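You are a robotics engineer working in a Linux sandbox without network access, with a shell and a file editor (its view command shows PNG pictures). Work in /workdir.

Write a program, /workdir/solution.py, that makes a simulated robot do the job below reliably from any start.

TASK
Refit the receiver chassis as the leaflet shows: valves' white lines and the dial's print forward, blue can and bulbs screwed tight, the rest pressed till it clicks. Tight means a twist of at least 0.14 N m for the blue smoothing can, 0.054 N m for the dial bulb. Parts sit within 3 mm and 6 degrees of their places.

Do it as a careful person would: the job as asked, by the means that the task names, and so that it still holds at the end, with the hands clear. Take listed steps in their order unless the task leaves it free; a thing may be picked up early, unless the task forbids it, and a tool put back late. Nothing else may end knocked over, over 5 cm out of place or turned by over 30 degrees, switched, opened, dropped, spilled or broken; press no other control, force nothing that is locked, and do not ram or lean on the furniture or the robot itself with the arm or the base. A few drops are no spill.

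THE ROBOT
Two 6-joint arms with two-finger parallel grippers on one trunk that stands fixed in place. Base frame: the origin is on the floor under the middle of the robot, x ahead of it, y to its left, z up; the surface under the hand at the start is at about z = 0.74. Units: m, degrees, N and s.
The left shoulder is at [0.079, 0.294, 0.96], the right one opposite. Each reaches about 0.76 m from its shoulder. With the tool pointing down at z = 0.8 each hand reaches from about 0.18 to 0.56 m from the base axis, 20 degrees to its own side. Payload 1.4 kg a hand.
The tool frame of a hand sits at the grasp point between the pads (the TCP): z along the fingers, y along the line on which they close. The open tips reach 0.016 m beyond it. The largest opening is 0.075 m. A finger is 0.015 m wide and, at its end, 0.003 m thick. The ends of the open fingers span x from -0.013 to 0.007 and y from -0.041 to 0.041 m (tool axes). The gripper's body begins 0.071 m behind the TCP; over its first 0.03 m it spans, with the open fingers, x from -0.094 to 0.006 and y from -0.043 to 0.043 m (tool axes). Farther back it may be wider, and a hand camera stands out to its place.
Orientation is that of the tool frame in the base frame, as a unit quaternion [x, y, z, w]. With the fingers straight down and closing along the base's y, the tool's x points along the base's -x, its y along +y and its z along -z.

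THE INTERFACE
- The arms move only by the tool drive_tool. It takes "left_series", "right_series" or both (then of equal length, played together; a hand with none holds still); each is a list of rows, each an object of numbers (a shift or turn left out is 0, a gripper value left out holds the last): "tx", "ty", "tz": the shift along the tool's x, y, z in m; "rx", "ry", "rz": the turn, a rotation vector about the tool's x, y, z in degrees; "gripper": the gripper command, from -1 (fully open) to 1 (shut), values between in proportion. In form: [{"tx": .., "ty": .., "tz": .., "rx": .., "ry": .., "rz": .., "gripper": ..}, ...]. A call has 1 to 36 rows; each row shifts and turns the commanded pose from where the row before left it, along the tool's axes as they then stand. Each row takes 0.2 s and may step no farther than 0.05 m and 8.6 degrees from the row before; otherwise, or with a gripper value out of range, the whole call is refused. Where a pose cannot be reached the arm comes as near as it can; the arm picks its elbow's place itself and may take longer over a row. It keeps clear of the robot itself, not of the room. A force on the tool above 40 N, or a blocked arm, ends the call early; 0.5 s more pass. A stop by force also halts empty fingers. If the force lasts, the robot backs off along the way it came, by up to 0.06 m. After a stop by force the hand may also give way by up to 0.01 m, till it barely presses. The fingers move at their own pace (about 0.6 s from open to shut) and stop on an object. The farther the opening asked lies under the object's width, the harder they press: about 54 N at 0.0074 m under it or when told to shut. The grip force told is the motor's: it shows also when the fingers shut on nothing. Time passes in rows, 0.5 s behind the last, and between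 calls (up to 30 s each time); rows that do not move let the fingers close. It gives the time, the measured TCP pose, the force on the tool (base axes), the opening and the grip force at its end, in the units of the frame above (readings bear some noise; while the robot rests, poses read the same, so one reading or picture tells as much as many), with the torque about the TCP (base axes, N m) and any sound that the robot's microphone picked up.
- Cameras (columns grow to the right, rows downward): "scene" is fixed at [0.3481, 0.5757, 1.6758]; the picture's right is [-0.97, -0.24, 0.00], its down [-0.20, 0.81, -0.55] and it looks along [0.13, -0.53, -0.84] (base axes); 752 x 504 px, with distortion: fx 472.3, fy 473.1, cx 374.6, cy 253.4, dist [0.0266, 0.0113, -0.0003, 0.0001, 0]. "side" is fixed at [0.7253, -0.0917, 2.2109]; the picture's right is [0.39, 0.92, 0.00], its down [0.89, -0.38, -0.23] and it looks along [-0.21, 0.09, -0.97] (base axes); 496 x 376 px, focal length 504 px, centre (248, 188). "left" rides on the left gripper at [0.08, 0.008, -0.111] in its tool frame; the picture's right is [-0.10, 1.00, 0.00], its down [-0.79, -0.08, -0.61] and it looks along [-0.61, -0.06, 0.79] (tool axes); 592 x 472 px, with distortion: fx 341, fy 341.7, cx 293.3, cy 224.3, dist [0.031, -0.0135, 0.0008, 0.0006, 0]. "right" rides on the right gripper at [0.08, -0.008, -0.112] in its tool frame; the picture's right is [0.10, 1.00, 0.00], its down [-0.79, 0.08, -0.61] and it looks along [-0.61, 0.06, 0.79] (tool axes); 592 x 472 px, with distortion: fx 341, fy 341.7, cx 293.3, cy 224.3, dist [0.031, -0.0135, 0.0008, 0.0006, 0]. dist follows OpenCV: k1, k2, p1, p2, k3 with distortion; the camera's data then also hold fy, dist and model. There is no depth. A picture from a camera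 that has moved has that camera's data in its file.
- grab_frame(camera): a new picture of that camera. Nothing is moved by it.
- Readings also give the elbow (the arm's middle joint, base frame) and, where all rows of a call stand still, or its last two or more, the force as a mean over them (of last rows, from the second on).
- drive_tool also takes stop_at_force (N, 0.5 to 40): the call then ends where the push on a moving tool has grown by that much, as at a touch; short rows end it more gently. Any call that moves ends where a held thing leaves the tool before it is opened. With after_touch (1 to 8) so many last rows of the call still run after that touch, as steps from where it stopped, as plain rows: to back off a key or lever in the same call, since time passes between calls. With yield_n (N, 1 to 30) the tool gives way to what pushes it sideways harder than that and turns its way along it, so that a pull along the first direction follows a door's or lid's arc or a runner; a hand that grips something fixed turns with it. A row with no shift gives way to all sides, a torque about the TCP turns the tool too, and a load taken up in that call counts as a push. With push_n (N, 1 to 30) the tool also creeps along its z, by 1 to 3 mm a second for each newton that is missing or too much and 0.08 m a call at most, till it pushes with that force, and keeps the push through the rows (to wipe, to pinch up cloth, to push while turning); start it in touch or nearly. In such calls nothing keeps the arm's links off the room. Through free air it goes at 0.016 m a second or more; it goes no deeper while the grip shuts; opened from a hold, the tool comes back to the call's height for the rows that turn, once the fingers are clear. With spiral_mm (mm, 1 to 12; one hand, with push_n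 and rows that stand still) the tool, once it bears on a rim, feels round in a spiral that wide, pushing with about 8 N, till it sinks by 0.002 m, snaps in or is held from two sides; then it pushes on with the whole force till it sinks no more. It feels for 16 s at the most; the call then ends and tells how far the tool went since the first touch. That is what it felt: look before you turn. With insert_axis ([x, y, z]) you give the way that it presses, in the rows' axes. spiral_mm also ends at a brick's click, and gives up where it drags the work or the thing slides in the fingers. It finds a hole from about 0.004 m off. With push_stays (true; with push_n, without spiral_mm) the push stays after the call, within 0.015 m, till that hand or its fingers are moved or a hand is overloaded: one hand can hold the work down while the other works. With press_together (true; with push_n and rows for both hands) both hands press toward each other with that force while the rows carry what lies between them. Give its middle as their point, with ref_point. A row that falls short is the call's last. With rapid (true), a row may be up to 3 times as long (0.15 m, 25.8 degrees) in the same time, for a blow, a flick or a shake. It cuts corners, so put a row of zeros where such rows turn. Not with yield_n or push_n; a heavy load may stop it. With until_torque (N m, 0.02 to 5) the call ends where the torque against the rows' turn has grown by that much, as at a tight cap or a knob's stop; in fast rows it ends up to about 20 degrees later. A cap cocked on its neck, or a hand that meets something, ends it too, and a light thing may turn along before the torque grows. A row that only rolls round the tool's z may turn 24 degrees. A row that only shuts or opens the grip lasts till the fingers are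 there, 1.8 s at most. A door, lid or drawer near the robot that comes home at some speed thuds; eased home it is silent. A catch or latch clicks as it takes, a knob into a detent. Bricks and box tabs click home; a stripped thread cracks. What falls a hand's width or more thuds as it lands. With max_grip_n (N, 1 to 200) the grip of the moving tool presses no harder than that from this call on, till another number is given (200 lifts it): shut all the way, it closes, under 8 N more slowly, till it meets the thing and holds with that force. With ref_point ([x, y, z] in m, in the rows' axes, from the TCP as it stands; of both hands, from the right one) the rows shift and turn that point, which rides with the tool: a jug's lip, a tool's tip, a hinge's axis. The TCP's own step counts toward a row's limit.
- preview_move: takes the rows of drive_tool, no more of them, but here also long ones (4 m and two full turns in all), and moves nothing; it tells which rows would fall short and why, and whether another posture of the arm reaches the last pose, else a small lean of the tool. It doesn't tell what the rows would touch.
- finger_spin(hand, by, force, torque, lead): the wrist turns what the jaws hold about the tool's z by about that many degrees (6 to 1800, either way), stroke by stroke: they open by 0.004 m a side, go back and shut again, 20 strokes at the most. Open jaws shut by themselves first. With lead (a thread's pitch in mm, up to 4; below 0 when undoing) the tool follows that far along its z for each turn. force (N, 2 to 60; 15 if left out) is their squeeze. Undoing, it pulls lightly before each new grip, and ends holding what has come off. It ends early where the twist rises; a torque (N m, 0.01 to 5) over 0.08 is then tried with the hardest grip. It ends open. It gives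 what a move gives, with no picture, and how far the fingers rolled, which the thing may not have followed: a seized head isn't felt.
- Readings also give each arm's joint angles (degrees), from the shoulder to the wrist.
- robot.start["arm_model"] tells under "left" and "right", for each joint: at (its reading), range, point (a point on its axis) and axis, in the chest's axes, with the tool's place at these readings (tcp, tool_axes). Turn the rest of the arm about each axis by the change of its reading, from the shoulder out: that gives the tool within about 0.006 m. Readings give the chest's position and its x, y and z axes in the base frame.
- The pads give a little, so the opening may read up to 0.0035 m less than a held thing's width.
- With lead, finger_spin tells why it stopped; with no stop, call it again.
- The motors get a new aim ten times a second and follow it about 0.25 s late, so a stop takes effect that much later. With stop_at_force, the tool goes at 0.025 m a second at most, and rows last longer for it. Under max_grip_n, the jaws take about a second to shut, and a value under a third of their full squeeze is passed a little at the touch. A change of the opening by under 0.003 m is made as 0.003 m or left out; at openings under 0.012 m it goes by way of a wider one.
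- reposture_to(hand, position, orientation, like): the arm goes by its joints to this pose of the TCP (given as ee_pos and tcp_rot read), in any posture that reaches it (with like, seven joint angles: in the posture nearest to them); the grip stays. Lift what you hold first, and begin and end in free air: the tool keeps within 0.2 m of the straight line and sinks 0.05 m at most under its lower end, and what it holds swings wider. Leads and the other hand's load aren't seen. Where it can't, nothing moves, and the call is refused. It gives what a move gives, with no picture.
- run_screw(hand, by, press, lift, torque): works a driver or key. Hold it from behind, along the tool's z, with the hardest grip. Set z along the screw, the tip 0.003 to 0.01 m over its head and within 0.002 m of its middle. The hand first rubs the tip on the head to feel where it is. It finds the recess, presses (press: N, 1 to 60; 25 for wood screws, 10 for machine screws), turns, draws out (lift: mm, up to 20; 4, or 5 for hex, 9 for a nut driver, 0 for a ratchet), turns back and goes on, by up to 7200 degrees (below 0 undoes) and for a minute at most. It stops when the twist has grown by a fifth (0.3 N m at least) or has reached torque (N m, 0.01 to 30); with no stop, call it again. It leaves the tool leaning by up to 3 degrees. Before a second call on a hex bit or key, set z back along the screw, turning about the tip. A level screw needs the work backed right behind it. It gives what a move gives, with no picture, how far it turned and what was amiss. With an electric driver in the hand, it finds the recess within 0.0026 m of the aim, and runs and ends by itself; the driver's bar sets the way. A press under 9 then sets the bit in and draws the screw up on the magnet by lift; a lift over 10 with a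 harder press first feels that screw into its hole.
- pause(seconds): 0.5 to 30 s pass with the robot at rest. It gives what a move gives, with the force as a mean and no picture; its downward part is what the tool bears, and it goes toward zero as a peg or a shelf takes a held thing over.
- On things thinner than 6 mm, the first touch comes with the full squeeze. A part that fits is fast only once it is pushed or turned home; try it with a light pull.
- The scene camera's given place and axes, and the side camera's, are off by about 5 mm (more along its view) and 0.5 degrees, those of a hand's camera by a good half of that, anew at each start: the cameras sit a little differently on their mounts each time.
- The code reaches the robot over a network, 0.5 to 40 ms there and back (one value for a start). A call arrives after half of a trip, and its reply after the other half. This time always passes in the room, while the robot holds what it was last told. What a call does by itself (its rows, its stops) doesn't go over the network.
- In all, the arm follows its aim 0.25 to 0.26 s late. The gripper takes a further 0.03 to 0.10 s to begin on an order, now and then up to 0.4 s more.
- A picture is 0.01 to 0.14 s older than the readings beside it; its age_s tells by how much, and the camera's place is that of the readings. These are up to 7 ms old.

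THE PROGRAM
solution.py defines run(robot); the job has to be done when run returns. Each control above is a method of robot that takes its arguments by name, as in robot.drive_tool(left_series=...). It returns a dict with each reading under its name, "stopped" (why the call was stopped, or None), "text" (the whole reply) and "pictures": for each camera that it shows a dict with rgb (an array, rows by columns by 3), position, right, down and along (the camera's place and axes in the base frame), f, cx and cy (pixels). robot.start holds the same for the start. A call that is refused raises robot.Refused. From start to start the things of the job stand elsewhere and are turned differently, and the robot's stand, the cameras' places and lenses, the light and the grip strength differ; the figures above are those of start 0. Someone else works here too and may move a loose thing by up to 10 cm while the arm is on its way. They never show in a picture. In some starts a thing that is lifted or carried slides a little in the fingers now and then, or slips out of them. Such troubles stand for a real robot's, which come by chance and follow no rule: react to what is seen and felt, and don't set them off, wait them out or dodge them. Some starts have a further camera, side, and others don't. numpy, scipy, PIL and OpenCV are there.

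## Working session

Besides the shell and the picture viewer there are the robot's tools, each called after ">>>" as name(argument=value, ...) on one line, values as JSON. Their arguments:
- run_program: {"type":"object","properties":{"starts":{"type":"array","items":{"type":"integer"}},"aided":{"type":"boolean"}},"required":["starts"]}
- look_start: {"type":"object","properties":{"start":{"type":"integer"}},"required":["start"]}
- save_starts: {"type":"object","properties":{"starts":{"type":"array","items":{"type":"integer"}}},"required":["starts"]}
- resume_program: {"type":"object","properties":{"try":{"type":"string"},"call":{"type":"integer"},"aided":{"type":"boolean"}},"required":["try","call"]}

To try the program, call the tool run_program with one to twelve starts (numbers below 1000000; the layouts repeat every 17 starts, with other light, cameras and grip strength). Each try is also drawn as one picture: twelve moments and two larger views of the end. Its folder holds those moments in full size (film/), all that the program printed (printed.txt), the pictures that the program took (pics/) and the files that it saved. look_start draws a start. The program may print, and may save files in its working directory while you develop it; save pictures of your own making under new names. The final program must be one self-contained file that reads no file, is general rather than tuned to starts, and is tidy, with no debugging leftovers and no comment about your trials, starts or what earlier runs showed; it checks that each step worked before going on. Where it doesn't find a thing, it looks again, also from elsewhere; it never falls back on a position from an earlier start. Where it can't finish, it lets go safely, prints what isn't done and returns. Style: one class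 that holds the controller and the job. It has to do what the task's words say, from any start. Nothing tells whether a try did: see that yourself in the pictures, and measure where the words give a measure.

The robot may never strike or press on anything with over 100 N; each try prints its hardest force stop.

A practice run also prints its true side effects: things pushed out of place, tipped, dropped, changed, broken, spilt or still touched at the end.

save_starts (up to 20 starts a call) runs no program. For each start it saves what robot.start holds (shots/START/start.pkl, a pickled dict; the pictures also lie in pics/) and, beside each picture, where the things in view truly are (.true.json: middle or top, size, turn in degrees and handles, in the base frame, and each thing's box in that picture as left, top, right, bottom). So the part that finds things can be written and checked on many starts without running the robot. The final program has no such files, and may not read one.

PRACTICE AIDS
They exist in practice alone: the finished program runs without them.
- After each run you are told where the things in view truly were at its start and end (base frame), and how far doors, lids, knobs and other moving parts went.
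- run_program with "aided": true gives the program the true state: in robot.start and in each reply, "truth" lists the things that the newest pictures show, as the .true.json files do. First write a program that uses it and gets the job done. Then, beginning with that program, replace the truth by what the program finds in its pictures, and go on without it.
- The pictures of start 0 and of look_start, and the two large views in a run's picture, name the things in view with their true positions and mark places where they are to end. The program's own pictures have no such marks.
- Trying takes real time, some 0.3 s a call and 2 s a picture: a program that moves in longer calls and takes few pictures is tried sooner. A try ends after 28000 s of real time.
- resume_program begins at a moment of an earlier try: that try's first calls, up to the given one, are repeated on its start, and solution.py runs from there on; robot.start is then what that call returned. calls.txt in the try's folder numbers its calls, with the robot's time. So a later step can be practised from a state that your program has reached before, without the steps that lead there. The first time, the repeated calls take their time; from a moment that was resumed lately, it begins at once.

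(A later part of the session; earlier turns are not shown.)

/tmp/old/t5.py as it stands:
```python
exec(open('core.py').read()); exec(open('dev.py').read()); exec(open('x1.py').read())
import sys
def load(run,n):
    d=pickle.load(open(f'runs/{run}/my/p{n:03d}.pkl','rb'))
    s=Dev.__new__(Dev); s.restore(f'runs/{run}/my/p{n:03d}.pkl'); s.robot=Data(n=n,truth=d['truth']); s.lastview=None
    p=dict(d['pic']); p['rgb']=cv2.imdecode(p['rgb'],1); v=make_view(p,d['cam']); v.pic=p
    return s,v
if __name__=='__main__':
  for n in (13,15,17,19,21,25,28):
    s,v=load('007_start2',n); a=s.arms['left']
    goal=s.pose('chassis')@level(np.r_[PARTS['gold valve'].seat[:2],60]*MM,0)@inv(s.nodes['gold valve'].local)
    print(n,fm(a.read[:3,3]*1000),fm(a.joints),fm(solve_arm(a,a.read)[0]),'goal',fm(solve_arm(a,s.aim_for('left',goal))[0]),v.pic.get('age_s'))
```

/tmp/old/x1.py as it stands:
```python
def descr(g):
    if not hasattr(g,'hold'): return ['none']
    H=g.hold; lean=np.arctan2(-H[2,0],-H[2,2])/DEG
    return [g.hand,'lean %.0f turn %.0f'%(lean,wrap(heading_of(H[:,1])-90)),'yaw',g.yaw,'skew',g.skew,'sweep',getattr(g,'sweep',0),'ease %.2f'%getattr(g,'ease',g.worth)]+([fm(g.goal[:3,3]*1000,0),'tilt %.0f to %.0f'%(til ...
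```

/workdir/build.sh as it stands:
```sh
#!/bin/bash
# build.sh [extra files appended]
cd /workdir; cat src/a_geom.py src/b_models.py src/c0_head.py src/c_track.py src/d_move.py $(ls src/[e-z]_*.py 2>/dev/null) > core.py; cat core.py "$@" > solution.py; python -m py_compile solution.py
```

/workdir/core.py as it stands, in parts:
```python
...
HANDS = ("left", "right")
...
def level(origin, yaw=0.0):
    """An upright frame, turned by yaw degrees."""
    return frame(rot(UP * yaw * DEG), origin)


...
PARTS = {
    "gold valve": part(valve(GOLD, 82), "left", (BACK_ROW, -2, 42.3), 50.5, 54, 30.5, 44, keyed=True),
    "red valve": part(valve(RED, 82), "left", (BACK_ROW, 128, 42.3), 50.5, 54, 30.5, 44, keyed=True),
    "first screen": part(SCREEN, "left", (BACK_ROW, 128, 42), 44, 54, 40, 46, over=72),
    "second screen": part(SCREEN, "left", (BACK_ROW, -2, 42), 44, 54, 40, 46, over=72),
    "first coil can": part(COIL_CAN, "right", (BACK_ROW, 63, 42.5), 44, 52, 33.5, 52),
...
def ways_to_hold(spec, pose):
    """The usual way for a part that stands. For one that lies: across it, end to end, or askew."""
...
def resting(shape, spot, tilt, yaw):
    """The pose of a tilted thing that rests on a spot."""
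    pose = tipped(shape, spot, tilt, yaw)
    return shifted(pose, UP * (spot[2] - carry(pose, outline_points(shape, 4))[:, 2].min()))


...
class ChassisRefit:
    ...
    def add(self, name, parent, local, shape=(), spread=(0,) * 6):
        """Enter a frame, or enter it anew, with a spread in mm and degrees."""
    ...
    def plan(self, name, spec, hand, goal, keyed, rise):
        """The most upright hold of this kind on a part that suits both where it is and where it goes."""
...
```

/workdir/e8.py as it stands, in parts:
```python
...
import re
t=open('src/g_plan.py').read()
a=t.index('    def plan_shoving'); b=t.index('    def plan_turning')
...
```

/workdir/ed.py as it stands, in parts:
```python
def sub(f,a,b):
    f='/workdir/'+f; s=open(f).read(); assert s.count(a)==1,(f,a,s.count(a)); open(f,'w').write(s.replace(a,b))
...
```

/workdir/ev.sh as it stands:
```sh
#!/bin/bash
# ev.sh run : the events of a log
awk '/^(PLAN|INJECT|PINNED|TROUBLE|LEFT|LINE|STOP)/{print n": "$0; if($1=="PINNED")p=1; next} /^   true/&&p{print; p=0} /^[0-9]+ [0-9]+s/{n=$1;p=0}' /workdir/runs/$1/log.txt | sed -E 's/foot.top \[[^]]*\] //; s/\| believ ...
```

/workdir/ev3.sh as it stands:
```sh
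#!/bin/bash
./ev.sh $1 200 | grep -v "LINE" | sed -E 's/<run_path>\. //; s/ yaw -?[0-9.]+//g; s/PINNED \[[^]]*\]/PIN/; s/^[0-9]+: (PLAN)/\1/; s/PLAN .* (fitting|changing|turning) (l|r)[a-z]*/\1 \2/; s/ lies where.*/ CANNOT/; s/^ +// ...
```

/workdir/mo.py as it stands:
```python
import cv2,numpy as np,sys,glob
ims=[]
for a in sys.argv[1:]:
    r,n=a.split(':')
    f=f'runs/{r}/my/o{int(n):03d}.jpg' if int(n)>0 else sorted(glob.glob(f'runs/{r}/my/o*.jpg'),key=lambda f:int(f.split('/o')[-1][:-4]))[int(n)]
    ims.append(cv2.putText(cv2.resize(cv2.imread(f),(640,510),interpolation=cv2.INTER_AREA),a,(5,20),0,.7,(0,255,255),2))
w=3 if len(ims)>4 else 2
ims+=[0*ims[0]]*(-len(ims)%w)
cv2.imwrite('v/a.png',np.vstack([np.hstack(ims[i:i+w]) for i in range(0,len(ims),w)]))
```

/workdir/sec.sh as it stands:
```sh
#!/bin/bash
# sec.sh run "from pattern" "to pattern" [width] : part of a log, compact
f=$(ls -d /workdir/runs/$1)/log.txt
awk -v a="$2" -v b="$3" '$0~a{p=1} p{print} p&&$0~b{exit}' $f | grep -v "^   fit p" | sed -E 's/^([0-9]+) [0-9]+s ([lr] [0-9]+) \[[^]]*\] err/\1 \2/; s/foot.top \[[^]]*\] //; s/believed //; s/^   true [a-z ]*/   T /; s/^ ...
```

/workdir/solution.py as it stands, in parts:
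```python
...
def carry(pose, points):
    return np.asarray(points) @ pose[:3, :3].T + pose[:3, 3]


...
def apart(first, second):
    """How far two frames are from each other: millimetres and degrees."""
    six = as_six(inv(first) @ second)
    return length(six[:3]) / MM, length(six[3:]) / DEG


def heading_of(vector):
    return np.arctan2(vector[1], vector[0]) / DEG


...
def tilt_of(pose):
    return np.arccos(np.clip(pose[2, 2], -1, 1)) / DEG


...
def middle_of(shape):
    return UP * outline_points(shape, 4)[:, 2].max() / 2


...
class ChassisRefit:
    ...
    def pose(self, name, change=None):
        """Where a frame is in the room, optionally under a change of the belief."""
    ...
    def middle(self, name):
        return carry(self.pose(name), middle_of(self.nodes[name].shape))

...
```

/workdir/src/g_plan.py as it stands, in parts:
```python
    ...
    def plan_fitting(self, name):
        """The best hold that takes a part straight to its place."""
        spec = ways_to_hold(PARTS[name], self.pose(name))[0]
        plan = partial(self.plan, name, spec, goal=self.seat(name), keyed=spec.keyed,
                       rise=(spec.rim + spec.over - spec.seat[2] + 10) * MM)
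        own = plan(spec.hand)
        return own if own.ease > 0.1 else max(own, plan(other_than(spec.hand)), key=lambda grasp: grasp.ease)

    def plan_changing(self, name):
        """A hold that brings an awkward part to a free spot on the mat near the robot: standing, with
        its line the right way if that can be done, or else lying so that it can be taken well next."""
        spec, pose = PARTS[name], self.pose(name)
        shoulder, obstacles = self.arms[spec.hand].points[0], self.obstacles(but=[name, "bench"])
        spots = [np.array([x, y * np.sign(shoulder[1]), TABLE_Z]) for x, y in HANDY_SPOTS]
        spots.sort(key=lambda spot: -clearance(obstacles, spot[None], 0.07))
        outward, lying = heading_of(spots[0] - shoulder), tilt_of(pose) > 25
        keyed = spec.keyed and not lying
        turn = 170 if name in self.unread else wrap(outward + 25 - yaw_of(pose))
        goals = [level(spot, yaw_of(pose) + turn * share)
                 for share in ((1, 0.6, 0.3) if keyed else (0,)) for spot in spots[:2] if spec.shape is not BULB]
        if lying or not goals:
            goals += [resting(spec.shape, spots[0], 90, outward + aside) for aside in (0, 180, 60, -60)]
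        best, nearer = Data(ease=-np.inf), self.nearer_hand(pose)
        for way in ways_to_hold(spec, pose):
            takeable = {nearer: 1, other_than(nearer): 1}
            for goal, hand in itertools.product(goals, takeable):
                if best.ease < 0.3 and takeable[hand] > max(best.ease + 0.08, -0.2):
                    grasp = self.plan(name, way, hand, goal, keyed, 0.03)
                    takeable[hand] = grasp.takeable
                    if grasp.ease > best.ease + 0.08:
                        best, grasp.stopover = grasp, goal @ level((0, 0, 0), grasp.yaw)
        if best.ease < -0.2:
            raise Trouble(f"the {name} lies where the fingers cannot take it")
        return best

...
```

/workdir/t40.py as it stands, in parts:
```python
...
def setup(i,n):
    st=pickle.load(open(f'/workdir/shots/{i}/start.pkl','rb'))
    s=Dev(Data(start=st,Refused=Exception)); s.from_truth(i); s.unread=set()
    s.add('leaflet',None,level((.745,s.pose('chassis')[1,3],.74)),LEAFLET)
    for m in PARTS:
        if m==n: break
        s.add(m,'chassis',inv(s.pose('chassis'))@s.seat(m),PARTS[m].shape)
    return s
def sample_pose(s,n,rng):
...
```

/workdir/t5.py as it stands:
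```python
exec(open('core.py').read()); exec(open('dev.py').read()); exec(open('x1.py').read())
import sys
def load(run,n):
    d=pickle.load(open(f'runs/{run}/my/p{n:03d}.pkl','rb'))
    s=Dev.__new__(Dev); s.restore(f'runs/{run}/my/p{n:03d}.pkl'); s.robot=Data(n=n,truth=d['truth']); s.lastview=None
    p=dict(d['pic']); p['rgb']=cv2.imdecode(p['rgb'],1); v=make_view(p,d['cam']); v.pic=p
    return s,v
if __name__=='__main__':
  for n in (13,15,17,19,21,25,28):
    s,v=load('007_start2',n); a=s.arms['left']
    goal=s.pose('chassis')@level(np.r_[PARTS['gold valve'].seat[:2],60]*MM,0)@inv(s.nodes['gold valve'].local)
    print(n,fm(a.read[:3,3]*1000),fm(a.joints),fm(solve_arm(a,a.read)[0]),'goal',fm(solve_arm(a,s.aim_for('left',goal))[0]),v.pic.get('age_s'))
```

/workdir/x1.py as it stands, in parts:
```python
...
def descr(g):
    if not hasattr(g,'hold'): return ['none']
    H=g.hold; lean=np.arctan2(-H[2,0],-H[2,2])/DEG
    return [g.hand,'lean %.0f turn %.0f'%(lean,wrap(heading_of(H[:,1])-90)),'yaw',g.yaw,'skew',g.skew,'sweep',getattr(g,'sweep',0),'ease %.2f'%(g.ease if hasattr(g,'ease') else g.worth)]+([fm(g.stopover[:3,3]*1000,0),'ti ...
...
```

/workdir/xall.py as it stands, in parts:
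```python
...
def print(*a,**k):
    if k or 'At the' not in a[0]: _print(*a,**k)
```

```bash
cd /workdir && for k in 102 106 108 110 112 116 118; do echo "## $k"; ./ev3.sh 050_start$k | sed -E 's/T \[[^]]*\] tilt [0-9]+ ;//g; s/changing/ch/g; s/fitting/FIT/g; s/ turn / /g; s/ tilt / t/g; s/ valve//g; s/INJECT ([a-z]+) \[[^]]*\]/\1/' | cut -c1-1100; done
```

```text
## 102
27: gold;42: PIN 0.48 [443 214 769] t93/-26;ch l 140 0 0.57 [291 78 755] t90 to -44;71: PIN 0.60 [321 46 754] t92/-46;ch r -50 -172 0.90 [320 50 740] t0 to 0;FIT r 55 8 0.95;127: LEFT gold snap;
130: TROUBLE red is not where it was;145: PIN 0.50 [509 237 769] t95/12;ch l 130 8 0.81 [291 78 755] t90 to -44;174: PIN 0.51 [322 47 755] t93/-44;ch r -50 -180 0.90 [320 50 740] t0 to 0;FIT l 50 -52 0.59;213: red;235: PIN 0.57 [268 94 755] t93/140;ch r -90 -180 0.89 [291 78 755] t90 to -44;265: PIN 0.50 [320 49 756] t93/-44;ch r -50 -180 0.90 [320 50 740] t0 to 0;ch l -0 60 0.87 [320 50 740] t0 to 0;FIT l 45 0 0.97;343: LEFT red snap;
352: black;367: PIN 0.56 [547 161 794] t40/-100;ch l -30 -172 0.89 [320 50 740] t0 to 0;FIT r 35 -38 -0.58;ch l -0 45 0.92 [320 50 740] t0 to 0;FIT l 50 -30 0.99;442: LEFT black snap;
451: grey;465: PIN 0.57 [514 283 768] t95/18;ch l 140 0 0.69 [293 76 755] t90 to -44;496: PIN 0.46 [323 46 755] t93/-45;ch r -50 -172 0.90 [320 50 740] t0 to 0;FIT l 45 38 -0.54;ch l -0 45 0.89 [320 50 740] t0 to 0;FIT l 35 -22 1.00;566: LEFT grey snap;

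## 106
29: gold;46: PIN 0.46 [460 225 786] t0/0;FIT l 40 -15 0.95;66: LEFT gold snap;
75: red;90: PIN 0.54 [553 203 771] t93/-22;ch l 130 8 0.80 [291 78 755] t90 to -44;117: PIN 0.54 [323 44 754] t95/-44;ch l 90 8 1.00 [291 78 755] t90 to -44;146: PIN 0.53 [320 47 756] t94/-43;ch r 60 15 0.38 [320 50 740] t0 to 0;151: STOP stops so far: 1, the hardest at 40 N stopped in row 4 (right hand): the force on;154: TROUBLE right arm was stopped on its way;ch l 80 0 1.00 [291 78 755] t90 to -44;186: PIN 0.54 [318 46 754] t94/-43;ch r 60 8 0.54 [320 50 740] t0 to 0;FIT l 30 -45 0.90;236: LEFT red snap;
247: black;262: PIN 0.50 [587 221 789] t0/0;FIT l 35 -45 0.99;282: LEFT black snap;
291: grey;306: PIN 0.59 [551 297 771] t79/23;ch l 130 -15 0.98 [293 76 755] t90 to -44;334: PIN 0.52 [324 44 754] t97/-42;ch l 90 8 1.00 [293 76 755] t90 to -44;363: PIN 0.52 [319 43 755] t94/-40;ch r 60 15 0.63 [320 50 740] t0 to 0;FIT l 20 -45 0.91;415: LEFT grey snap;

## 108
27: gold;42: PIN 0.76 [446 167 755] t90/13;ch l 140 8 0.87 [291 78 755] t90 to -44;71: PIN 0.63 [323 47 755] t94/-45;ch r 60 8 0.89 [320 50 740] t0 to 0;FIT l 45 0 0.89;120: LEFT gold snap;
129: red;144: PIN 0.50 [525 243 768] t93/23;ch l 130 8 0.69 [291 78 755] t90 to -44;173: PIN 0.47 [320 45 755] t94/-45;ch r 60 8 0.89 [320 50 740] t0 to 0;FIT l 35 -45 0.97;215: LEFT red snap;
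219: TROUBLE black is not where it was;234: PIN 0.44 [602 210 763] t118/-6;ch l 140 15 1.00 [289 80 755] t90 to -44;269: PIN 0.54 [323 46 755] t93/-44;ch r 60 8 0.53 [320 50 740] t0 to 0;FIT l 35 -38 0.89;313: black;331: PIN 0.20 [466 -46 753] t90/-92;337: PIN 0.21 [471 39 755] t85/87;346: PIN 0.36 [320 52 785] t0/0;FIT l 35 -30 0.90;383: LEFT black snap;
394: grey;409: PIN 0.53 [528 306 768] t93/12;ch l 140 -22 0.98 [293 76 755] t90 to -44;438: PIN 0.43 [323 49 755] t93/-44;ch r 60 8 0.83 [320 50 740] t0 to 0;FIT l 25 8 0.92;481: LEFT grey snap;

## 110
27: gold;42: PIN 0.59 [521 249 773] t90/23;ch l 140 15 0.32 [291 78 755] t90 to -44;75: PIN 0.60 [326 52 756] t93/-44;ch r -50 -172 0.90 [320 50 740] t0 to 0;82: TROUBLE gold is not where it was;98: PIN 0.60 [326 52 756] t94/-45;ch r -50 -172 0.90 [320 50 740] t0 to 0;FIT r 55 15 0.37;154: LEFT gold snap;
157: TROUBLE red is not where it was;173: PIN 0.52 [587 247 769] t96/40;ch l 130 0 0.37 [291 78 755] t90 to -44;202: PIN 0.43 [322 46 754] t96/-44;ch r -50 -180 0.90 [320 50 740] t0 to 0;209: TROUBLE red is not where it was;227: PIN 0.45 [322 46 755] t93/-44;ch r -50 -180 0.90 [320 50 740] t0 to 0;FIT l -0 -45 -2.00;ch l -0 45 0.88 [320 50 740] t0 to 0;FIT l 45 -22 0.99;297: red;319: PIN 0.29 [318 51 781] t0/0;FIT l 45 -30 0.98;346: LEFT red snap;
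355: black;370: PIN 0.34 [674 236 759] t107/3;ch l 140 8 0.32 [289 80 755] t90 to -44;401: PIN 0.52 [321 47 754] t92/-42;ch r -50 -180 0.90 [320 50 740] t0 to 0;FIT r 50 -30 0.42;461: LEFT black snap;
471: grey;487: PIN 0.37 [565 365 755] t92/20;ch l 110 0 0.71 [293 76 755] t90 to -44;514: PIN 0.42 [322 49 754] t93/-44;ch r -50 -180 0.90 [320 50 740] t0 to 0;519: TROUBLE grey is not where it was;535: PIN 0.42 [321 49 755] t93/-45;ch r -50 -172 0.90 [320 50 740] t0 to 0;FIT l 35 0 0.95;590: LEFT grey snap;

## 112
29: gold;44: PIN 0.57 [510 229 780] t49/9;ch l 60 8 0.53 [320 50 740] t0 to 0;50: TROUBLE gold is not where it was;64: PIN 0.56 [509 231 780] t49/9;ch l 60 8 0.54 [320 50 740] t0 to 0;FIT l 60 -8 0.92;120: LEFT gold snap;
129: red;144: PIN 0.55 [573 233 782] t48/0;ch l 80 8 0.99 [291 78 755] t90 to -44;175: PIN 0.51 [316 44 755] t94/-43;ch r -50 -180 0.90 [320 50 740] t0 to 0;FIT l 45 30 -0.51;ch l -0 45 0.90 [320 50 740] t0 to 0;FIT l 40 -22 1.00;254: LEFT red snap;
265: black;280: PIN 0.36 [667 247 759] t110/0;ch l 140 15 0.32 [289 80 755] t90 to -44;309: PIN 0.54 [326 50 756] t93/-45;ch r -50 -180 0.90 [320 50 740] t0 to 0;ch l -0 60 0.87 [320 50 740] t0 to 0;FIT l 50 -30 0.94;391: LEFT black snap;
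400: grey;415: PIN 0.57 [575 293 769] t97/8;ch l 130 -8 0.99 [293 76 755] t90 to -44;442: PIN 0.39 [329 51 755] t98/-46;ch r -50 -180 0.90 [320 50 740] t0 to 0;447: TROUBLE grey is not where it was;463: PIN 0.39 [328 50 756] t98/-46;ch r -50 -180 0.90 [320 50 740] t0 to 0;FIT r 55 -22 -0.60;ch l -0 45 0.89 [320 50 740] t0 to 0;FIT l 30 -30 0.97;542: LEFT grey snap;

## 116
29: gold;44: PIN 0.68 [554 256 770] t92/12;ch l 110 15 0.84 [291 78 755] t90 to -44;73: PIN 0.66 [319 48 755] t92/-44;ch r 60 8 0.89 [320 50 740] t0 to 0;FIT l 40 -22 0.93;114: LEFT gold snap;
116: TROUBLE red is not where it was;131: PIN 0.56 [618 237 771] t90/22;ch l 130 0 0.81 [291 78 755] t90 to -44;160: PIN 0.54 [318 42 755] t94/-46;ch r 60 8 0.83 [320 50 740] t0 to 0;FIT l 30 -38 0.91;203: red;222: PIN 0.36 [322 55 783] t0/0;FIT l 30 -38 0.91;251: LEFT red snap;
260: black;275: PIN 0.57 [646 219 789] t0/0;FIT l 35 -38 0.99;297: LEFT black snap;
306: grey;321: PIN 0.53 [592 293 784] t3/180;FIT l 20 -15 0.99;345: LEFT grey snap;

## 118
27: gold;42: PIN 0.65 [463 240 771] t96/33;ch l 140 -8 0.49 [291 78 755] t90 to -44;44: TROUBLE gold is not where it was;58: PIN 0.62 [464 243 768] t94/32;ch l 130 15 0.81 [291 78 755] t90 to -44;87: PIN 0.65 [322 48 757] t93/-44;ch r -50 -180 0.89 [320 50 740] t0 to 0;FIT l 45 -22 0.90;143: LEFT gold snap;
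145: TROUBLE red is not where it was;161: PIN 0.56 [524 250 770] t93/32;ch l 130 8 0.81 [291 78 755] t90 to -44;188: PIN 0.53 [325 48 754] t92/-44;ch r 60 -8 0.89 [320 50 740] t0 to 0;FIT l 40 22 0.90;225: red;244: PIN 0.35 [325 54 781] t0/0;FIT l 35 15 0.87;271: LEFT red snap;
273: TROUBLE black is not where it was;288: PIN 0.46 [607 234 763] t115/3;ch l 140 8 0.99 [289 80 755] t90 to -44;315: PIN 0.59 [326 47 756] t95/-42;ch r 60 0 0.90 [320 50 740] t0 to 0;FIT l 40 -45 0.90;355: black;372: PIN 0.39 [321 54 785] t0/0;FIT l 40 -45 0.90;404: LEFT black snap;
415: grey;430: PIN 0.59 [522 299 771] t90/2;ch l 120 0 1.00 [293 76 755] t90 to -44;459: PIN 0.52 [323 48 755] t92/-44;ch r -50 -172 0.89 [320 50 740] t0 to 0;466: TROUBLE grey is not where it was;482: PIN 0.52 [323 48 755] t93/-45;ch r -50 -172 0.89 [320 50 740] t0 to 0;ch l -0 -60 0.88 [320 50 740] t0 to 0;FIT l 25 -8 0.98;564: LEFT grey snap;
```

```bash
cd /workdir && cat > t57.py <<'E'
from t5 import *
log=lambda *a:0
run='050_start104'; n=sys.argv[1]
s,v=load(run,161); sh=PARTS[n].shape
for spot in ((.32,.05),):
  for hd in range(-180,180,20):
    X=resting(sh,np.r_[spot,.74],94 if 'valve' in n else 90,hd); s.add(n,None,X,sh); w=ways_to_hold(PARTS[n],X)[0]; row=[]
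    for h in HANDS:
        g=s.plan(n,w,h,level((.32,.05,.74)),False,.03); row.append(h[0]+' '+' '.join(map(str,descr(g)[1:2]+descr(g)[-1:])))
    print(n[:5],spot,hd,' | '.join(row),flush=True)
E
export OMP_NUM_THREADS=1; (python t57.py "red valve" > v/c1.txt & python t57.py "grey valve" > v/c2.txt; wait); cat v/c1.txt v/c2.txt
```

```text
red v (0.32, 0.05) -180 l lean 70 turn -45 ease -0.19 | r lean 70 turn 15 ease -0.04
red v (0.32, 0.05) -160 l lean 60 turn -15 ease 0.20 | r lean -60 turn 135 ease -0.16
red v (0.32, 0.05) -140 l lean 60 turn -8 ease 0.89 | r lean -50 turn 172 ease 0.66
red v (0.32, 0.05) -120 l lean 60 turn -8 ease 0.92 | r lean -50 turn -172 ease 0.87
red v (0.32, 0.05) -100 l lean 60 turn 8 ease 0.94 | r lean -50 turn -172 ease 0.87
red v (0.32, 0.05) -80 l lean 60 turn 15 ease 0.15 | r lean -50 turn -172 ease 0.87
red v (0.32, 0.05) -60 l lean 70 turn 15 ease -0.07 | r lean -50 turn -172 ease 0.87
red v (0.32, 0.05) -40 l lean 70 turn -8 ease -0.07 | r lean 60 turn 15 ease 0.35
red v (0.32, 0.05) -20 l lean 70 turn 0 ease -0.07 | r lean 70 turn 15 ease -0.04
red v (0.32, 0.05) 0 l lean 70 turn -8 ease -0.07 | r lean 70 turn 8 ease -0.04
red v (0.32, 0.05) 20 l lean 60 turn -52 ease -0.10 | r lean 80 turn 8 ease -0.09
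red v (0.32, 0.05) 40 l lean -60 turn -172 ease -0.02 | r lean 80 turn 15 ease -0.17
red v (0.32, 0.05) 60 l lean -50 turn 172 ease 0.88 | r lean 90 turn 15 ease -0.60
red v (0.32, 0.05) 80 l lean -50 turn 172 ease 0.88 | r lean 80 turn -15 ease -0.09
red v (0.32, 0.05) 100 l lean -50 turn 172 ease 0.88 | r lean 70 turn -15 ease -0.04
red v (0.32, 0.05) 120 l lean -50 turn 172 ease 0.88 | r lean 60 turn -15 ease 0.84
red v (0.32, 0.05) 140 l lean -50 turn -172 ease 0.62 | r lean 60 turn 0 ease 0.76
red v (0.32, 0.05) 160 l lean -60 turn -135 ease -0.15 | r lean 60 turn 15 ease 0.28
grey  (0.32, 0.05) -180 l lean 30 turn 15 ease -0.64 | r lean 20 turn -15 ease -0.60
grey  (0.32, 0.05) -160 l lean 20 turn -60 ease -0.57 | r lean -10 turn -158 ease -0.54
grey  (0.32, 0.05) -140 l lean -30 turn -172 ease -0.55 | r lean -60 turn 98 ease -0.13
grey  (0.32, 0.05) -120 l lean -30 turn -105 ease -0.63 | r lean -40 turn 105 ease -0.33
grey  (0.32, 0.05) -100 l lean 40 turn 38 ease -0.61 | r lean -20 turn 112 ease -0.44
grey  (0.32, 0.05) -80 l lean 60 turn 52 ease -0.12 | r lean -30 turn -142 ease -0.26
grey  (0.32, 0.05) -60 l lean 70 turn 15 ease -0.04 | r lean -50 turn -172 ease 0.86
grey  (0.32, 0.05) -40 l lean 70 turn -8 ease -0.04 | r lean 60 turn 15 ease 0.29
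grey  (0.32, 0.05) -20 l lean 80 turn -22 ease -0.15 | r lean 60 turn 75 ease -0.12
grey  (0.32, 0.05) 0 l lean 80 turn -68 ease -0.16 | r lean 80 turn 82 ease -0.13
grey  (0.32, 0.05) 20 l lean 60 turn -52 ease -0.10 | r lean 90 turn 90 ease -0.64
grey  (0.32, 0.05) 40 l lean 50 turn -75 ease -0.11 | r lean 80 turn 8 ease -0.86
grey  (0.32, 0.05) 60 l lean 30 turn -68 ease -0.29 | r lean 90 turn 38 ease -0.64
grey  (0.32, 0.05) 80 l lean 10 turn 8 ease -0.52 | r lean 80 turn 0 ease -0.58
grey  (0.32, 0.05) 100 l lean -20 turn -120 ease -0.16 | r lean 60 turn -45 ease -0.96
grey  (0.32, 0.05) 120 l lean -30 turn -135 ease -0.07 | r lean 80 turn -38 ease -0.12
grey  (0.32, 0.05) 140 l lean -50 turn -172 ease 0.57 | r lean 60 turn 0 ease 0.54
grey  (0.32, 0.05) 160 l lean -60 turn -135 ease -0.15 | r lean 80 turn -15 ease -0.09
```

```bash
cd /workdir && ./sec.sh 050_start106 "^14[6-7] " "^154 " 260; python mo.py 050_start106:147 050_start106:150 050_start110:80 050_start110:82 2>&1 | tail -1; ls runs/050_start106/my | grep "o1[45]"; ls runs/050_start110/my | grep "o0[78]"
```

```text
146 l 13 z894.2 [-2.4 .8 1.0 0 -.2 -.2] F [-1 1 -1] [-.02 -.05 -.04] gap 74.8 .1  
 p147l red valve .00 in hand [-41124.6 138.9 499157.2]
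PINNED [320 50 760] .53 [320 47 756] t94/-43
 T [317 50 754] yaw -46 tilt 95 | [320.9 47.4 754.3] yaw 139 tilt 96.9 
PLAN red valve changing right lean 60 turn 15 yaw -97 skew 0 sweep 0 ease .38 [320 50 740] tilt 0 to 0
148 l 16 z978.2 [-1.9 1.6 .9 -.1 .0 -.2] F [0 -0 -0] [-.02 -.03 -.04] gap 74.8 .0  
149 r 19 z852.5 [-.2 .3 -.7 -.1 0 .1] F [-0 0 -1] [-.01 .00 .01] gap 44.0 .0  
 p150r red valve .58 in hand [-53.5 -21.0 79.6]
151 r 12 z786.7 [-1.4 -.2 -1.4 -.1 .2 .1] F [-3 -1 0] [.01 -.03 -.04] gap 44.0 .1  
 p152r red valve .54 in hand [-18.4 -4.3 28.5]
STOP stops so far: 1, the hardest at 40 N stopped in row 4 (right hand): the force on the tool passed its limit at 40 N (the readings are from after the stop); the commanded pose is now the measured one
154 r 8 z767.5 [0 0 2.5 -.7 .5 -.5] F [0 0 0] [.02 .02 .01] gap 44.0 .1  

o141.jpg
o143.jpg
o145.jpg
o147.jpg
o150.jpg
o152.jpg
o159.jpg
o070.jpg
o072.jpg
o074.jpg
o076.jpg
o079.jpg
o081.jpg
o083.jpg
o085.jpg
```

```bash
cd /workdir && cat t48.py; python t48.py 050_start106 149 156;  python t48.py 050_start106 188 197; python t48.py 050_start104 788 800; ./sec.sh 050_start104 "^78[6-7] " "^80[0-1] " 200; grep -n "def make_arm" -A95 src/a_geom.py
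```

```text
from t5 import *
import glob
def calls(run):
    C=[]
    with open(f'runs/{run}/my/calls.pkl','rb') as h:
        try:
            while 1: C.append(pickle.load(h))
        except EOFError: return C
def show(run,ns):
    A=pickle.load(open(glob.glob(f'runs/{run}/my/ck*.pkl')[0],'rb'))['arms']
    for c in calls(run):
        if c['n'] in ns:
            a=A[c['h']]
            for k in ('read','aim'):
                pts=chain(a,solve_arm(a,c[k])[0])[2]
                print(c['n'],c['h'][0],k,fm(c[k][:3,3]*1000,0),fm(solve_arm(a,c[k])[0],0),'cam',fm(carry(c[k],(.088,0,-.121))*1000,0),'elbow',fm(pts[2]*1000,0),'wrist',fm(pts[3]*1000,0),fm(pts[4]*1000,0))
if __name__=='__main__': show(sys.argv[1],range(int(sys.argv[2]),int(sys.argv[3])))
149 r read [318 46 852] [34 40 96 37 50 72] cam [291 10 995] elbow [216 -193 1163] wrist [392 -73 1027] [431 -46 958]
149 r aim [319 46 853] [34 40 97 37 50 73] cam [291 10 996] elbow [216 -193 1163] wrist [391 -73 1028] [431 -46 959]
151 r read [316 47 787] [35 48 100 25 49 73] cam [287 10 929] elbow [239 -176 1136] wrist [388 -73 960] [428 -46 892]
151 r aim [317 47 788] [35 48 99 25 49 73] cam [288 10 930] elbow [239 -177 1136] wrist [388 -74 961] [429 -46 893]
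154 r read [318 48 768] [35 51 99 22 50 74] cam [289 13 910] elbow [246 -171 1125] wrist [389 -72 943] [429 -44 874]
154 r aim [318 48 765] [35 52 99 21 50 73] cam [288 11 907] elbow [247 -171 1124] wrist [388 -73 940] [429 -44 872]
188 l read [258 310 978] [-2 -18 119 67 90 -4] cam [147 312 1078] elbow [-0 298 1212] wrist [252 307 1222] [306 309 1158]
188 l aim [258 310 977] [-2 -18 119 66 90 -4] cam [146 313 1077] elbow [-2 297 1211] wrist [250 307 1221] [304 309 1157]
189 r read [316 46 851] [36 44 88 49 54 71] cam [296 27 998] elbow [224 -182 1152] wrist [405 -51 1035] [437 -28 961]
189 r aim [316 47 852] [36 43 88 49 54 71] cam [295 28 999] elbow [223 -182 1152] wrist [405 -51 1036] [437 -28 962]
191 r read [315 47 787] [36 51 91 37 54 71] cam [294 27 934] elbow [242 -168 1127] wrist [402 -52 971] [435 -29 897]
191 r aim [316 48 787] [36 51 91 38 54 71] cam [295 27 934] elbow [243 -168 1126] wrist [404 -51 971] [436 -28 897]
193 r read [316 48 765] [36 54 91 34 54 72] cam [295 30 912] elbow [249 -163 1116] wrist [403 -51 950] [435 -27 877]
193 r aim [316 49 764] [36 54 91 35 54 72] cam [295 30 911] elbow [249 -162 1114] wrist [403 -50 949] [436 -27 876]
195 r read [316 49 765] [36 54 90 35 54 72] cam [294 30 912] elbow [249 -162 1115] wrist [403 -49 950] [435 -25 876]
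195 r aim [316 48 764] [36 54 90 35 54 72] cam [295 30 911] elbow [250 -162 1114] wrist [403 -50 949] [436 -26 875]
788 r read [322 44 853] [34 40 96 38 50 75] cam [298 13 997] elbow [217 -194 1163] wrist [394 -76 1027] [433 -49 958]
788 r aim [321 45 852] [34 40 97 37 50 76] cam [297 13 996] elbow [217 -194 1163] wrist [392 -75 1026] [432 -49 956]
790 r read [320 46 785] [34 49 99 25 50 76] cam [295 14 929] elbow [240 -177 1135] wrist [390 -75 959] [430 -48 891]
790 r aim [319 47 785] [34 49 100 25 50 76] cam [294 15 929] elbow [240 -177 1135] wrist [388 -75 958] [428 -47 890]
792 r read [320 49 766] [35 51 99 22 51 77] cam [293 18 910] elbow [246 -171 1125] wrist [388 -72 942] [428 -44 874]
792 r aim [319 48 762] [35 52 99 22 51 76] cam [293 17 906] elbow [247 -170 1123] wrist [388 -72 938] [428 -45 869]
794 r read [320 49 766] [35 51 99 22 51 77] cam [293 18 910] elbow [246 -171 1125] wrist [388 -72 942] [428 -44 873]
794 r aim [318 49 761] [35 52 99 22 51 76] cam [292 17 905] elbow [247 -169 1122] wrist [388 -71 936] [427 -44 868]
796 r read [320 49 766] [35 52 98 23 51 77] cam [295 20 910] elbow [246 -170 1124] wrist [390 -70 942] [429 -43 873]
796 r aim [318 48 759] [35 52 99 22 51 76] cam [291 18 903] elbow [248 -169 1121] wrist [388 -71 935] [427 -44 866]
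798 r read [321 50 767] [35 52 99 22 50 77] cam [294 18 910] elbow [246 -171 1124] wrist [389 -72 941] [430 -44 873]
798 r aim [317 48 757] [35 53 99 21 51 76] cam [291 17 901] elbow [248 -169 1120] wrist [387 -72 933] [427 -44 865]
787 l 17 z981.1 [-1.9 -.1 1.6 .3 -.1 0] F [0 -1 -2] [.00 -.05 .00] gap 74.9 .0  
788 r 19 z852.9 [.9 -1.0 1.2 -.1 .0 .1] F [-1 0 0] [-.01 -.01 .01] gap 43.9 .0  
 p789r red valve .58 in hand [-54.6 -21.1 80.8]
790 r 12 z785.1 [1.3 -.7 .5 -.1 -.1 .0] F [0 -0 -1] [.01 .02 .02] gap 43.9 .0  
 p791r red valve .55 in hand [-16.6 -4.3 28.9]
792 r 8 z766.0 [1.3 .6 3.8 -.1 -.1 -.3] F [1 0 2] [-.40 -.17 -.04] gap 43.9 .1  
 p793r red valve .53 in hand [-5.4 -1.2 13.7]
794 r 7 z766.3 [1.8 .2 5.7 .1 0 -.4] F [-0 -0 3] [-.31 -.13 -.05] gap 43.9 .1  
 p795r red valve .51 in hand [-5.9 -1.2 13.9]
796 r 7 z765.6 [2.4 .7 6.8 -.5 .4 -.5] F [0 -1 3] [-.42 -.19 -.10] gap 43.9 .1  
 p797r red valve .52 in hand [-5.6 -1.4 13.3]
798 r 7 z766.6 [3.8 1.7 9.3 .2 .2 -.6] F [-0 -1 4] [-.64 -.30 -.04] gap 43.9 .0  
 p799r red valve .50 in hand [-5.9 -2.7 13.9]
800 r 7 z765.9 [4.1 1.9 10.5 .3 .1 -.6] F [0 -1 5] [-.58 -.23 -.10] gap 43.9 .1  
414:def make_arm(model, chest):
415-    """An arm's six moving joints, in the base frame."""
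416-    real = [0, 1, 3, 4, 5, 6]
417-    u, _, v = np.linalg.svd(np.array(model["tool_axes"]).T)
418-    return Data(real=real, at=np.array(model["at"])[real], range=np.array(model["range"])[real],
419-                points=carry(chest, np.array(model["point"])[real]),
420-                axes=unit(np.array(model["axis"])[real]) @ chest[:3, :3].T,
421-                tool=chest @ frame(u @ v, model["tcp"]))
422-
423-
424-def chain(arm, joints):
425-    """The tool's pose, and each joint's axis and a point on it."""
426-    pose, axes, points = np.eye(4), [], []
427-    for axis, point, angle in zip(arm.axes, arm.points, (joints - arm.at) * DEG):
428-        axes.append(pose[:3, :3] @ axis)
429-        points.append(carry(pose, point))
430-        turn = rot(axis * angle)
431-        pose = pose @ frame(turn, point - turn @ point)
432-    return pose @ arm.tool, np.array(axes), np.array(points)
433-
434-
435-def joint_terms(arm, joints):
436-    """Each joint's error is a fixed offset plus a sag under the weight beyond it."""
437-    tool, axes, points = chain(arm, joints)
438-    places = np.vstack([points[1:], carry(tool, (-0.044, 0, -0.09))])
439-    weights = 9.81 * np.triu(np.tile([0, 1.2, 0.9, 0.4, 0.4, 0.6], (6, 1)))
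440-    lever = weights @ places - weights.sum(1)[:, None] * points
441-    load = lever[:, 0] * axes[:, 1] - lever[:, 1] * axes[:, 0]
442-    return np.hstack([np.eye(6), np.diag(load)[:, 1:5]])
443-
444-
445-def solve_arm(arm, pose):
446-    """The joint angles for a tool pose, and the degrees to spare (below 0: out of reach)."""
447-    wrist = carry(pose, (-0.044, 0, -0.1663))
448-    out = wrist - arm.points[0]
449-    swing = np.arctan2(out[1], out[0])
450-    local = rot(-swing * UP) @ pose[:3, :3]
451-    lean, pitch = np.arcsin(np.clip(local[1, 2], -1, 1)), np.arctan2(local[0, 2], local[2, 2]) % (2 * np.pi)
452-    roll = yaw_of((rot((0, pitch, 0)) @ rot((-lean, 0, 0))).T @ local)
453-    far = np.hypot(out[0], out[1]) - 0.02 - 0.074 * np.sin(pitch)
454-    high = wrist[2] - arm.points[1, 2] - 0.074 * np.cos(pitch)
455-    upper, fore = length(np.diff(arm.points[1:4], axis=0))
456-    cosine = (far ** 2 + high ** 2 - upper ** 2 - fore ** 2) / (2 * upper * fore)
457-    bend = np.arccos(np.clip(cosine, -1, 1))
458-    shoulder = (np.arctan2(far, high) - np.arctan2(fore * np.sin(bend), upper + fore * np.cos(bend))) / DEG
459-    elbow, side = bend / DEG + 13.76, -np.sign(arm.axes[0, 2])
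460-    joints = np.array([-side * swing / DEG, shoulder, elbow, pitch / DEG - shoulder - elbow,
461-                       90 + side * lean / DEG, -side * roll])
462-    stretch = (upper + fore - np.hypot(far, high)) / MM
463-    return joints, min((joints - arm.range[:, 0]).min(), (arm.range[:, 1] - joints).min(), stretch / 2)
464-
465-
466-def limb(arm, pose):
467-    """Points along the arm from the elbow to the tool, six for each link."""
468-    points = np.vstack([chain(arm, solve_arm(arm, pose)[0])[2][2:], pose[:3, 3]])
469-    return np.linspace(points[:-1], points[1:], 6, axis=1).reshape(-1, 3)
470-
471-
472-def bent(arm, aim, by=0):
473-    """The pose that results when the joints are turned on from this one, within their ranges."""
474-    joints = np.clip(solve_arm(arm, aim)[0] + by, arm.range[:, 0] + 0.3, arm.range[:, 1] - 0.3)
475-    joints[2] = max(joints[2], STRETCHED)
476-    return chain(arm, joints)[0]
477-
478-
479-def shaken(arm, aims):
480-    """These poses with a wiggle of the joints that fades at the end: it lets their friction go."""
481-    sizes = [0.4] * (len(aims) - 1) + [1, 0.8, 0.6, 0.45, 0.3, 0.15, 0]
482-    return [bent(arm, aims[min(k, len(aims) - 1)], WIGGLE * size * (-1) ** (len(aims) - 1 - k))
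483-            for k, size in enumerate(sizes)]
484-
485-
486-def loaded(arm, aim, force, point):
487-    """The aim that makes the soft joints, held at a pose, bear on a point with this force."""
488-    _, axes, points = chain(arm, solve_arm(arm, aim)[0])
489-    return bent(arm, aim, np.cross(axes, point - points) @ force / STIFFNESS)
490-
491-
492-def is_tight(twists, wanted):
493-    """Whether the twists read show more than friction can feign: once far more than wanted, or lastingly more."""
494-    grown = np.array(twists[-5:]) - min(np.median(twists), 0.12)
495-    return grown[-1] > 1.7 * wanted + 0.05 or grown.sum() / 5 > wanted + 0.035
496-
497-
498-def leaning(yaw, lean):
499-    """The tool's orientation with level jaws, leaning from straight down toward the heading yaw."""
500-    return rot(yaw * DEG * UP) @ rot((0, -lean * DEG, 0)) @ np.diag([-1.0, 1.0, -1.0])
501-
502-
503-def reading(reply, hand):
504-    return frame(Rotation.from_quat(reply[hand + "_tcp_rot"]).as_matrix(), reply[hand + "_ee_pos"])
505-
506-
507-def other_than(hand):
508-    return HANDS[hand == HANDS[0]]
509-
```

```bash
cd /workdir && cat > e9.py <<'E'
from ed import *
sub('src/g_plan.py','''            goals += [resting(spec.shape, spots[0], 90, outward + aside) for aside in (0, 180, 60, -60)]
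''','''            for aside in (-65, 135, 0, 180) if spec.keyed else (0, 180, -65, 60):  # sideways, it is easy to stand up
                goal = resting(spec.shape, spots[0], 90, outward + aside * np.sign(shoulder[1]))
                if apart(goal, pose)[0] > 40 or goal[:3, 2] @ pose[:3, 2] < 0.9:
                    goals.append(goal)
''')
E
python e9.py && ./build.sh && cp final_046.py solution.py && cat > t54.py <<'E'
# planner coverage for parts lying at random near their racks
from t40 import *
NAMES=['gold valve','first coil can','red valve','black valve','blue can','glass valve','first screen','grey valve']
for k in range(int(sys.argv[1]),int(sys.argv[2])):
    rng=np.random.default_rng(k); n=NAMES[k%len(NAMES)]; s=setup([2,4,14,6,k%17][k%5],n)
    X=sample_pose(s,n,rng); s.add(n,None,X,PARTS[n].shape); out=[k,n[:9],fm(s.middle(n)[:2]*1000,0),'%d'%heading_of(X[:,2])]; t=time.time()
    try:
      for _ in range(6):
        if 'valve' not in n or tilt_of(s.pose(n))<25:
            g=s.plan_fitting(n)
            if g.ease>.1: out+=['| FIT',g.hand[0],'%.2f'%g.ease]; break
        g=s.plan_changing(n); X=g.stopover
        out+=['|',g.hand[0],'END' if g.spec.endwise else 'g%d/%d'%(g.spec.grip,g.spec.opening*1000),'s%d'%g.skew if g.skew else '','%.2f'%g.ease,'UP' if tilt_of(X)<25 else 'h%d'%heading_of(X[:,2])]
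        if tilt_of(X)>25 and 'valve' in n: X=resting(PARTS[n].shape,np.r_[carry(X,middle_of(PARTS[n].shape))[:2],.74],95,heading_of(X[:,2]))
        s.nodes[n].local=X
      else: out+=['| LOOP']
    except Trouble: out+=['| NO']
    print(*out,'%.0fs'%(time.time()-t),flush=True)
E
export OMP_NUM_THREADS=1 OPENBLAS_NUM_THREADS=1; (timeout 500 python t54.py 0 24 > v/c1.txt 2>&1 &  timeout 500 python t54.py 24 48 > v/c2.txt 2>&1; wait); cat v/c1.txt v/c2.txt | cut -c1-190
```

```text
0 gold valv [381 -10] -179 | r g44/44  0.88 UP | FIT r 0.91 5s
1 first coi [348 -269] 14 | r g52/47  0.99 h43 | FIT l 0.46 12s
2 red valve [362 378] 82 | l g44/44  0.93 UP | FIT l 0.99 2s
3 black val [638 162] -179 | l g25/60 s15 -0.10 h-108 | l g46/44  0.93 UP | FIT l 0.98 52s
4 blue can [692 -446] 154 | FIT r 0.22 2s
5 glass val [673 418] -41 | l g50/44  0.93 h-108 | l g50/44  0.93 UP | FIT l 0.97 7s
6 first scr [487 461] -61 | FIT l 0.84 1s
7 grey valv [566 396] 106 | l g40/44  0.91 UP | FIT l 0.93 3s
8 gold valv [409 173] -65 | l g44/44  0.93 h-108 | l g44/44  0.93 UP | FIT l 0.98 12s
9 first coi [630 -358] 175 | r g19/63 s15 0.55 h-136 | FIT l 0.29 53s
10 red valve [577 368] -20 | l g44/44  0.93 h-108 | l g44/44  0.93 UP | FIT l 0.98 5s
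11 black val [430 415] 4 | l g46/44  0.93 h-108 | l g46/44  0.93 UP | FIT l 0.97 5s
12 blue can [388 -443] 142 | FIT r 0.89 1s
13 glass val [709 39] 111 | NO 26s
14 first scr [441 478] 17 | l g46/54  0.99 h-43 | FIT l 0.51 5s
15 grey valv [388 362] 101 | l g40/44  0.90 UP | FIT l 0.94 3s
16 gold valv [264 290] 68 | l g44/44  0.92 UP | FIT l 0.98 3s
17 first coi [610 -186] 20 | r g15/47  0.72 h43 | FIT l 0.55 18s
18 red valve [390 427] 23 | l g44/44  0.93 h-108 | l g44/44  0.93 UP | FIT l 0.99 6s
19 black val [769 481] -14 | l g29/44  -0.04 h-108 | l g46/44  0.93 UP | FIT l 0.97 16s
20 blue can [361 -340] 69 | FIT r 0.92 1s
21 glass val [599 415] 75 | l g50/44  0.93 h-108 | l g50/44  0.93 UP | FIT l 0.98 7s
22 first scr [668 389] -161 | FIT l 0.47 2s
23 grey valv [276 295] 127 | l g40/44  0.85 h-108 | l g40/44  0.93 UP | FIT l 0.94 13s
24 gold valv [379 184] 159 | l g44/44  0.92 UP | FIT l 0.91 3s
25 first coi [382 -225] -110 | FIT r 0.87 1s
26 red valve [408 -112] -155 | r g44/44  0.91 UP | FIT l 0.99 2s
27 black val [754 270] -136 | l g29/44  0.00 UP | FIT l 0.51 25s
28 blue can [466 -343] 7 | r g56/45  0.40 h43 | FIT r 1.00 6s
29 glass val [418 137] 47 | l g50/44  0.84 UP | FIT l 0.98 3s
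30 first scr [671 335] 132 | FIT l 0.46 2s
31 grey valv [443 350] -165 | l g40/44  0.87 h-108 | l g40/44  0.93 UP | FIT l 0.94 8s
32 gold valv [564 185] 170 | NO 35s
33 first coi [607 -362] -50 | r g33/47  0.40 h43 | FIT l 0.89 12s
34 red valve [508 116] -92 | l g61/60 s-15 -0.02 UP | FIT l 0.90 52s
35 black val [666 321] -179 | l g13/44  0.19 h91 | l g46/44  0.88 UP | FIT l 0.91 37s
36 blue can [458 -318] -5 | r g56/45  0.42 h43 | FIT r 1.00 6s
37 glass val [732 223] -155 | l g67/60 s-15 0.37 UP | FIT l 0.91 21s
38 first scr [585 404] 155 | FIT l 0.30 2s
39 grey valv [531 388] 158 | l g40/44  0.92 UP | FIT l 0.93 3s
40 gold valv [384 127] 159 | l g44/44  0.92 UP | FIT l 0.90 3s
41 first coi [641 -329] -54 | r g52/47  0.86 h43 | FIT l 0.46 9s
42 red valve [460 206] -14 | l g44/44  0.91 h-108 | l g44/44  0.93 UP | FIT l 0.99 7s
43 black val [628 257] 141 | l g46/44  0.89 h91 | l g46/44  0.90 UP | FIT l 0.90 11s
44 blue can [538 -354] 144 | FIT r 0.56 1s
45 glass val [654 274] 100 | l g15/35  0.24 h91 | l g50/44  0.91 UP | FIT l 0.92 32s
46 first scr [533 403] 98 | FIT l 0.91 1s
47 grey valv [430 184] -64 | l g40/44  0.93 h-108 | l g40/44  0.93 UP | FIT l 0.94 11s
```

```bash
cd /workdir && cat > xw.py <<'E'
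def ORDER(): return ['gold valve','red valve','black valve','glass valve']
def WHAT(): return ['gold valve','red valve','glass valve']
LIMIT=2700
E
./build.sh dev.py x1.py xall.py xw.py && python -c "import runpy; print('run' in runpy.run_path('solution.py'))"
```

```text
True
```

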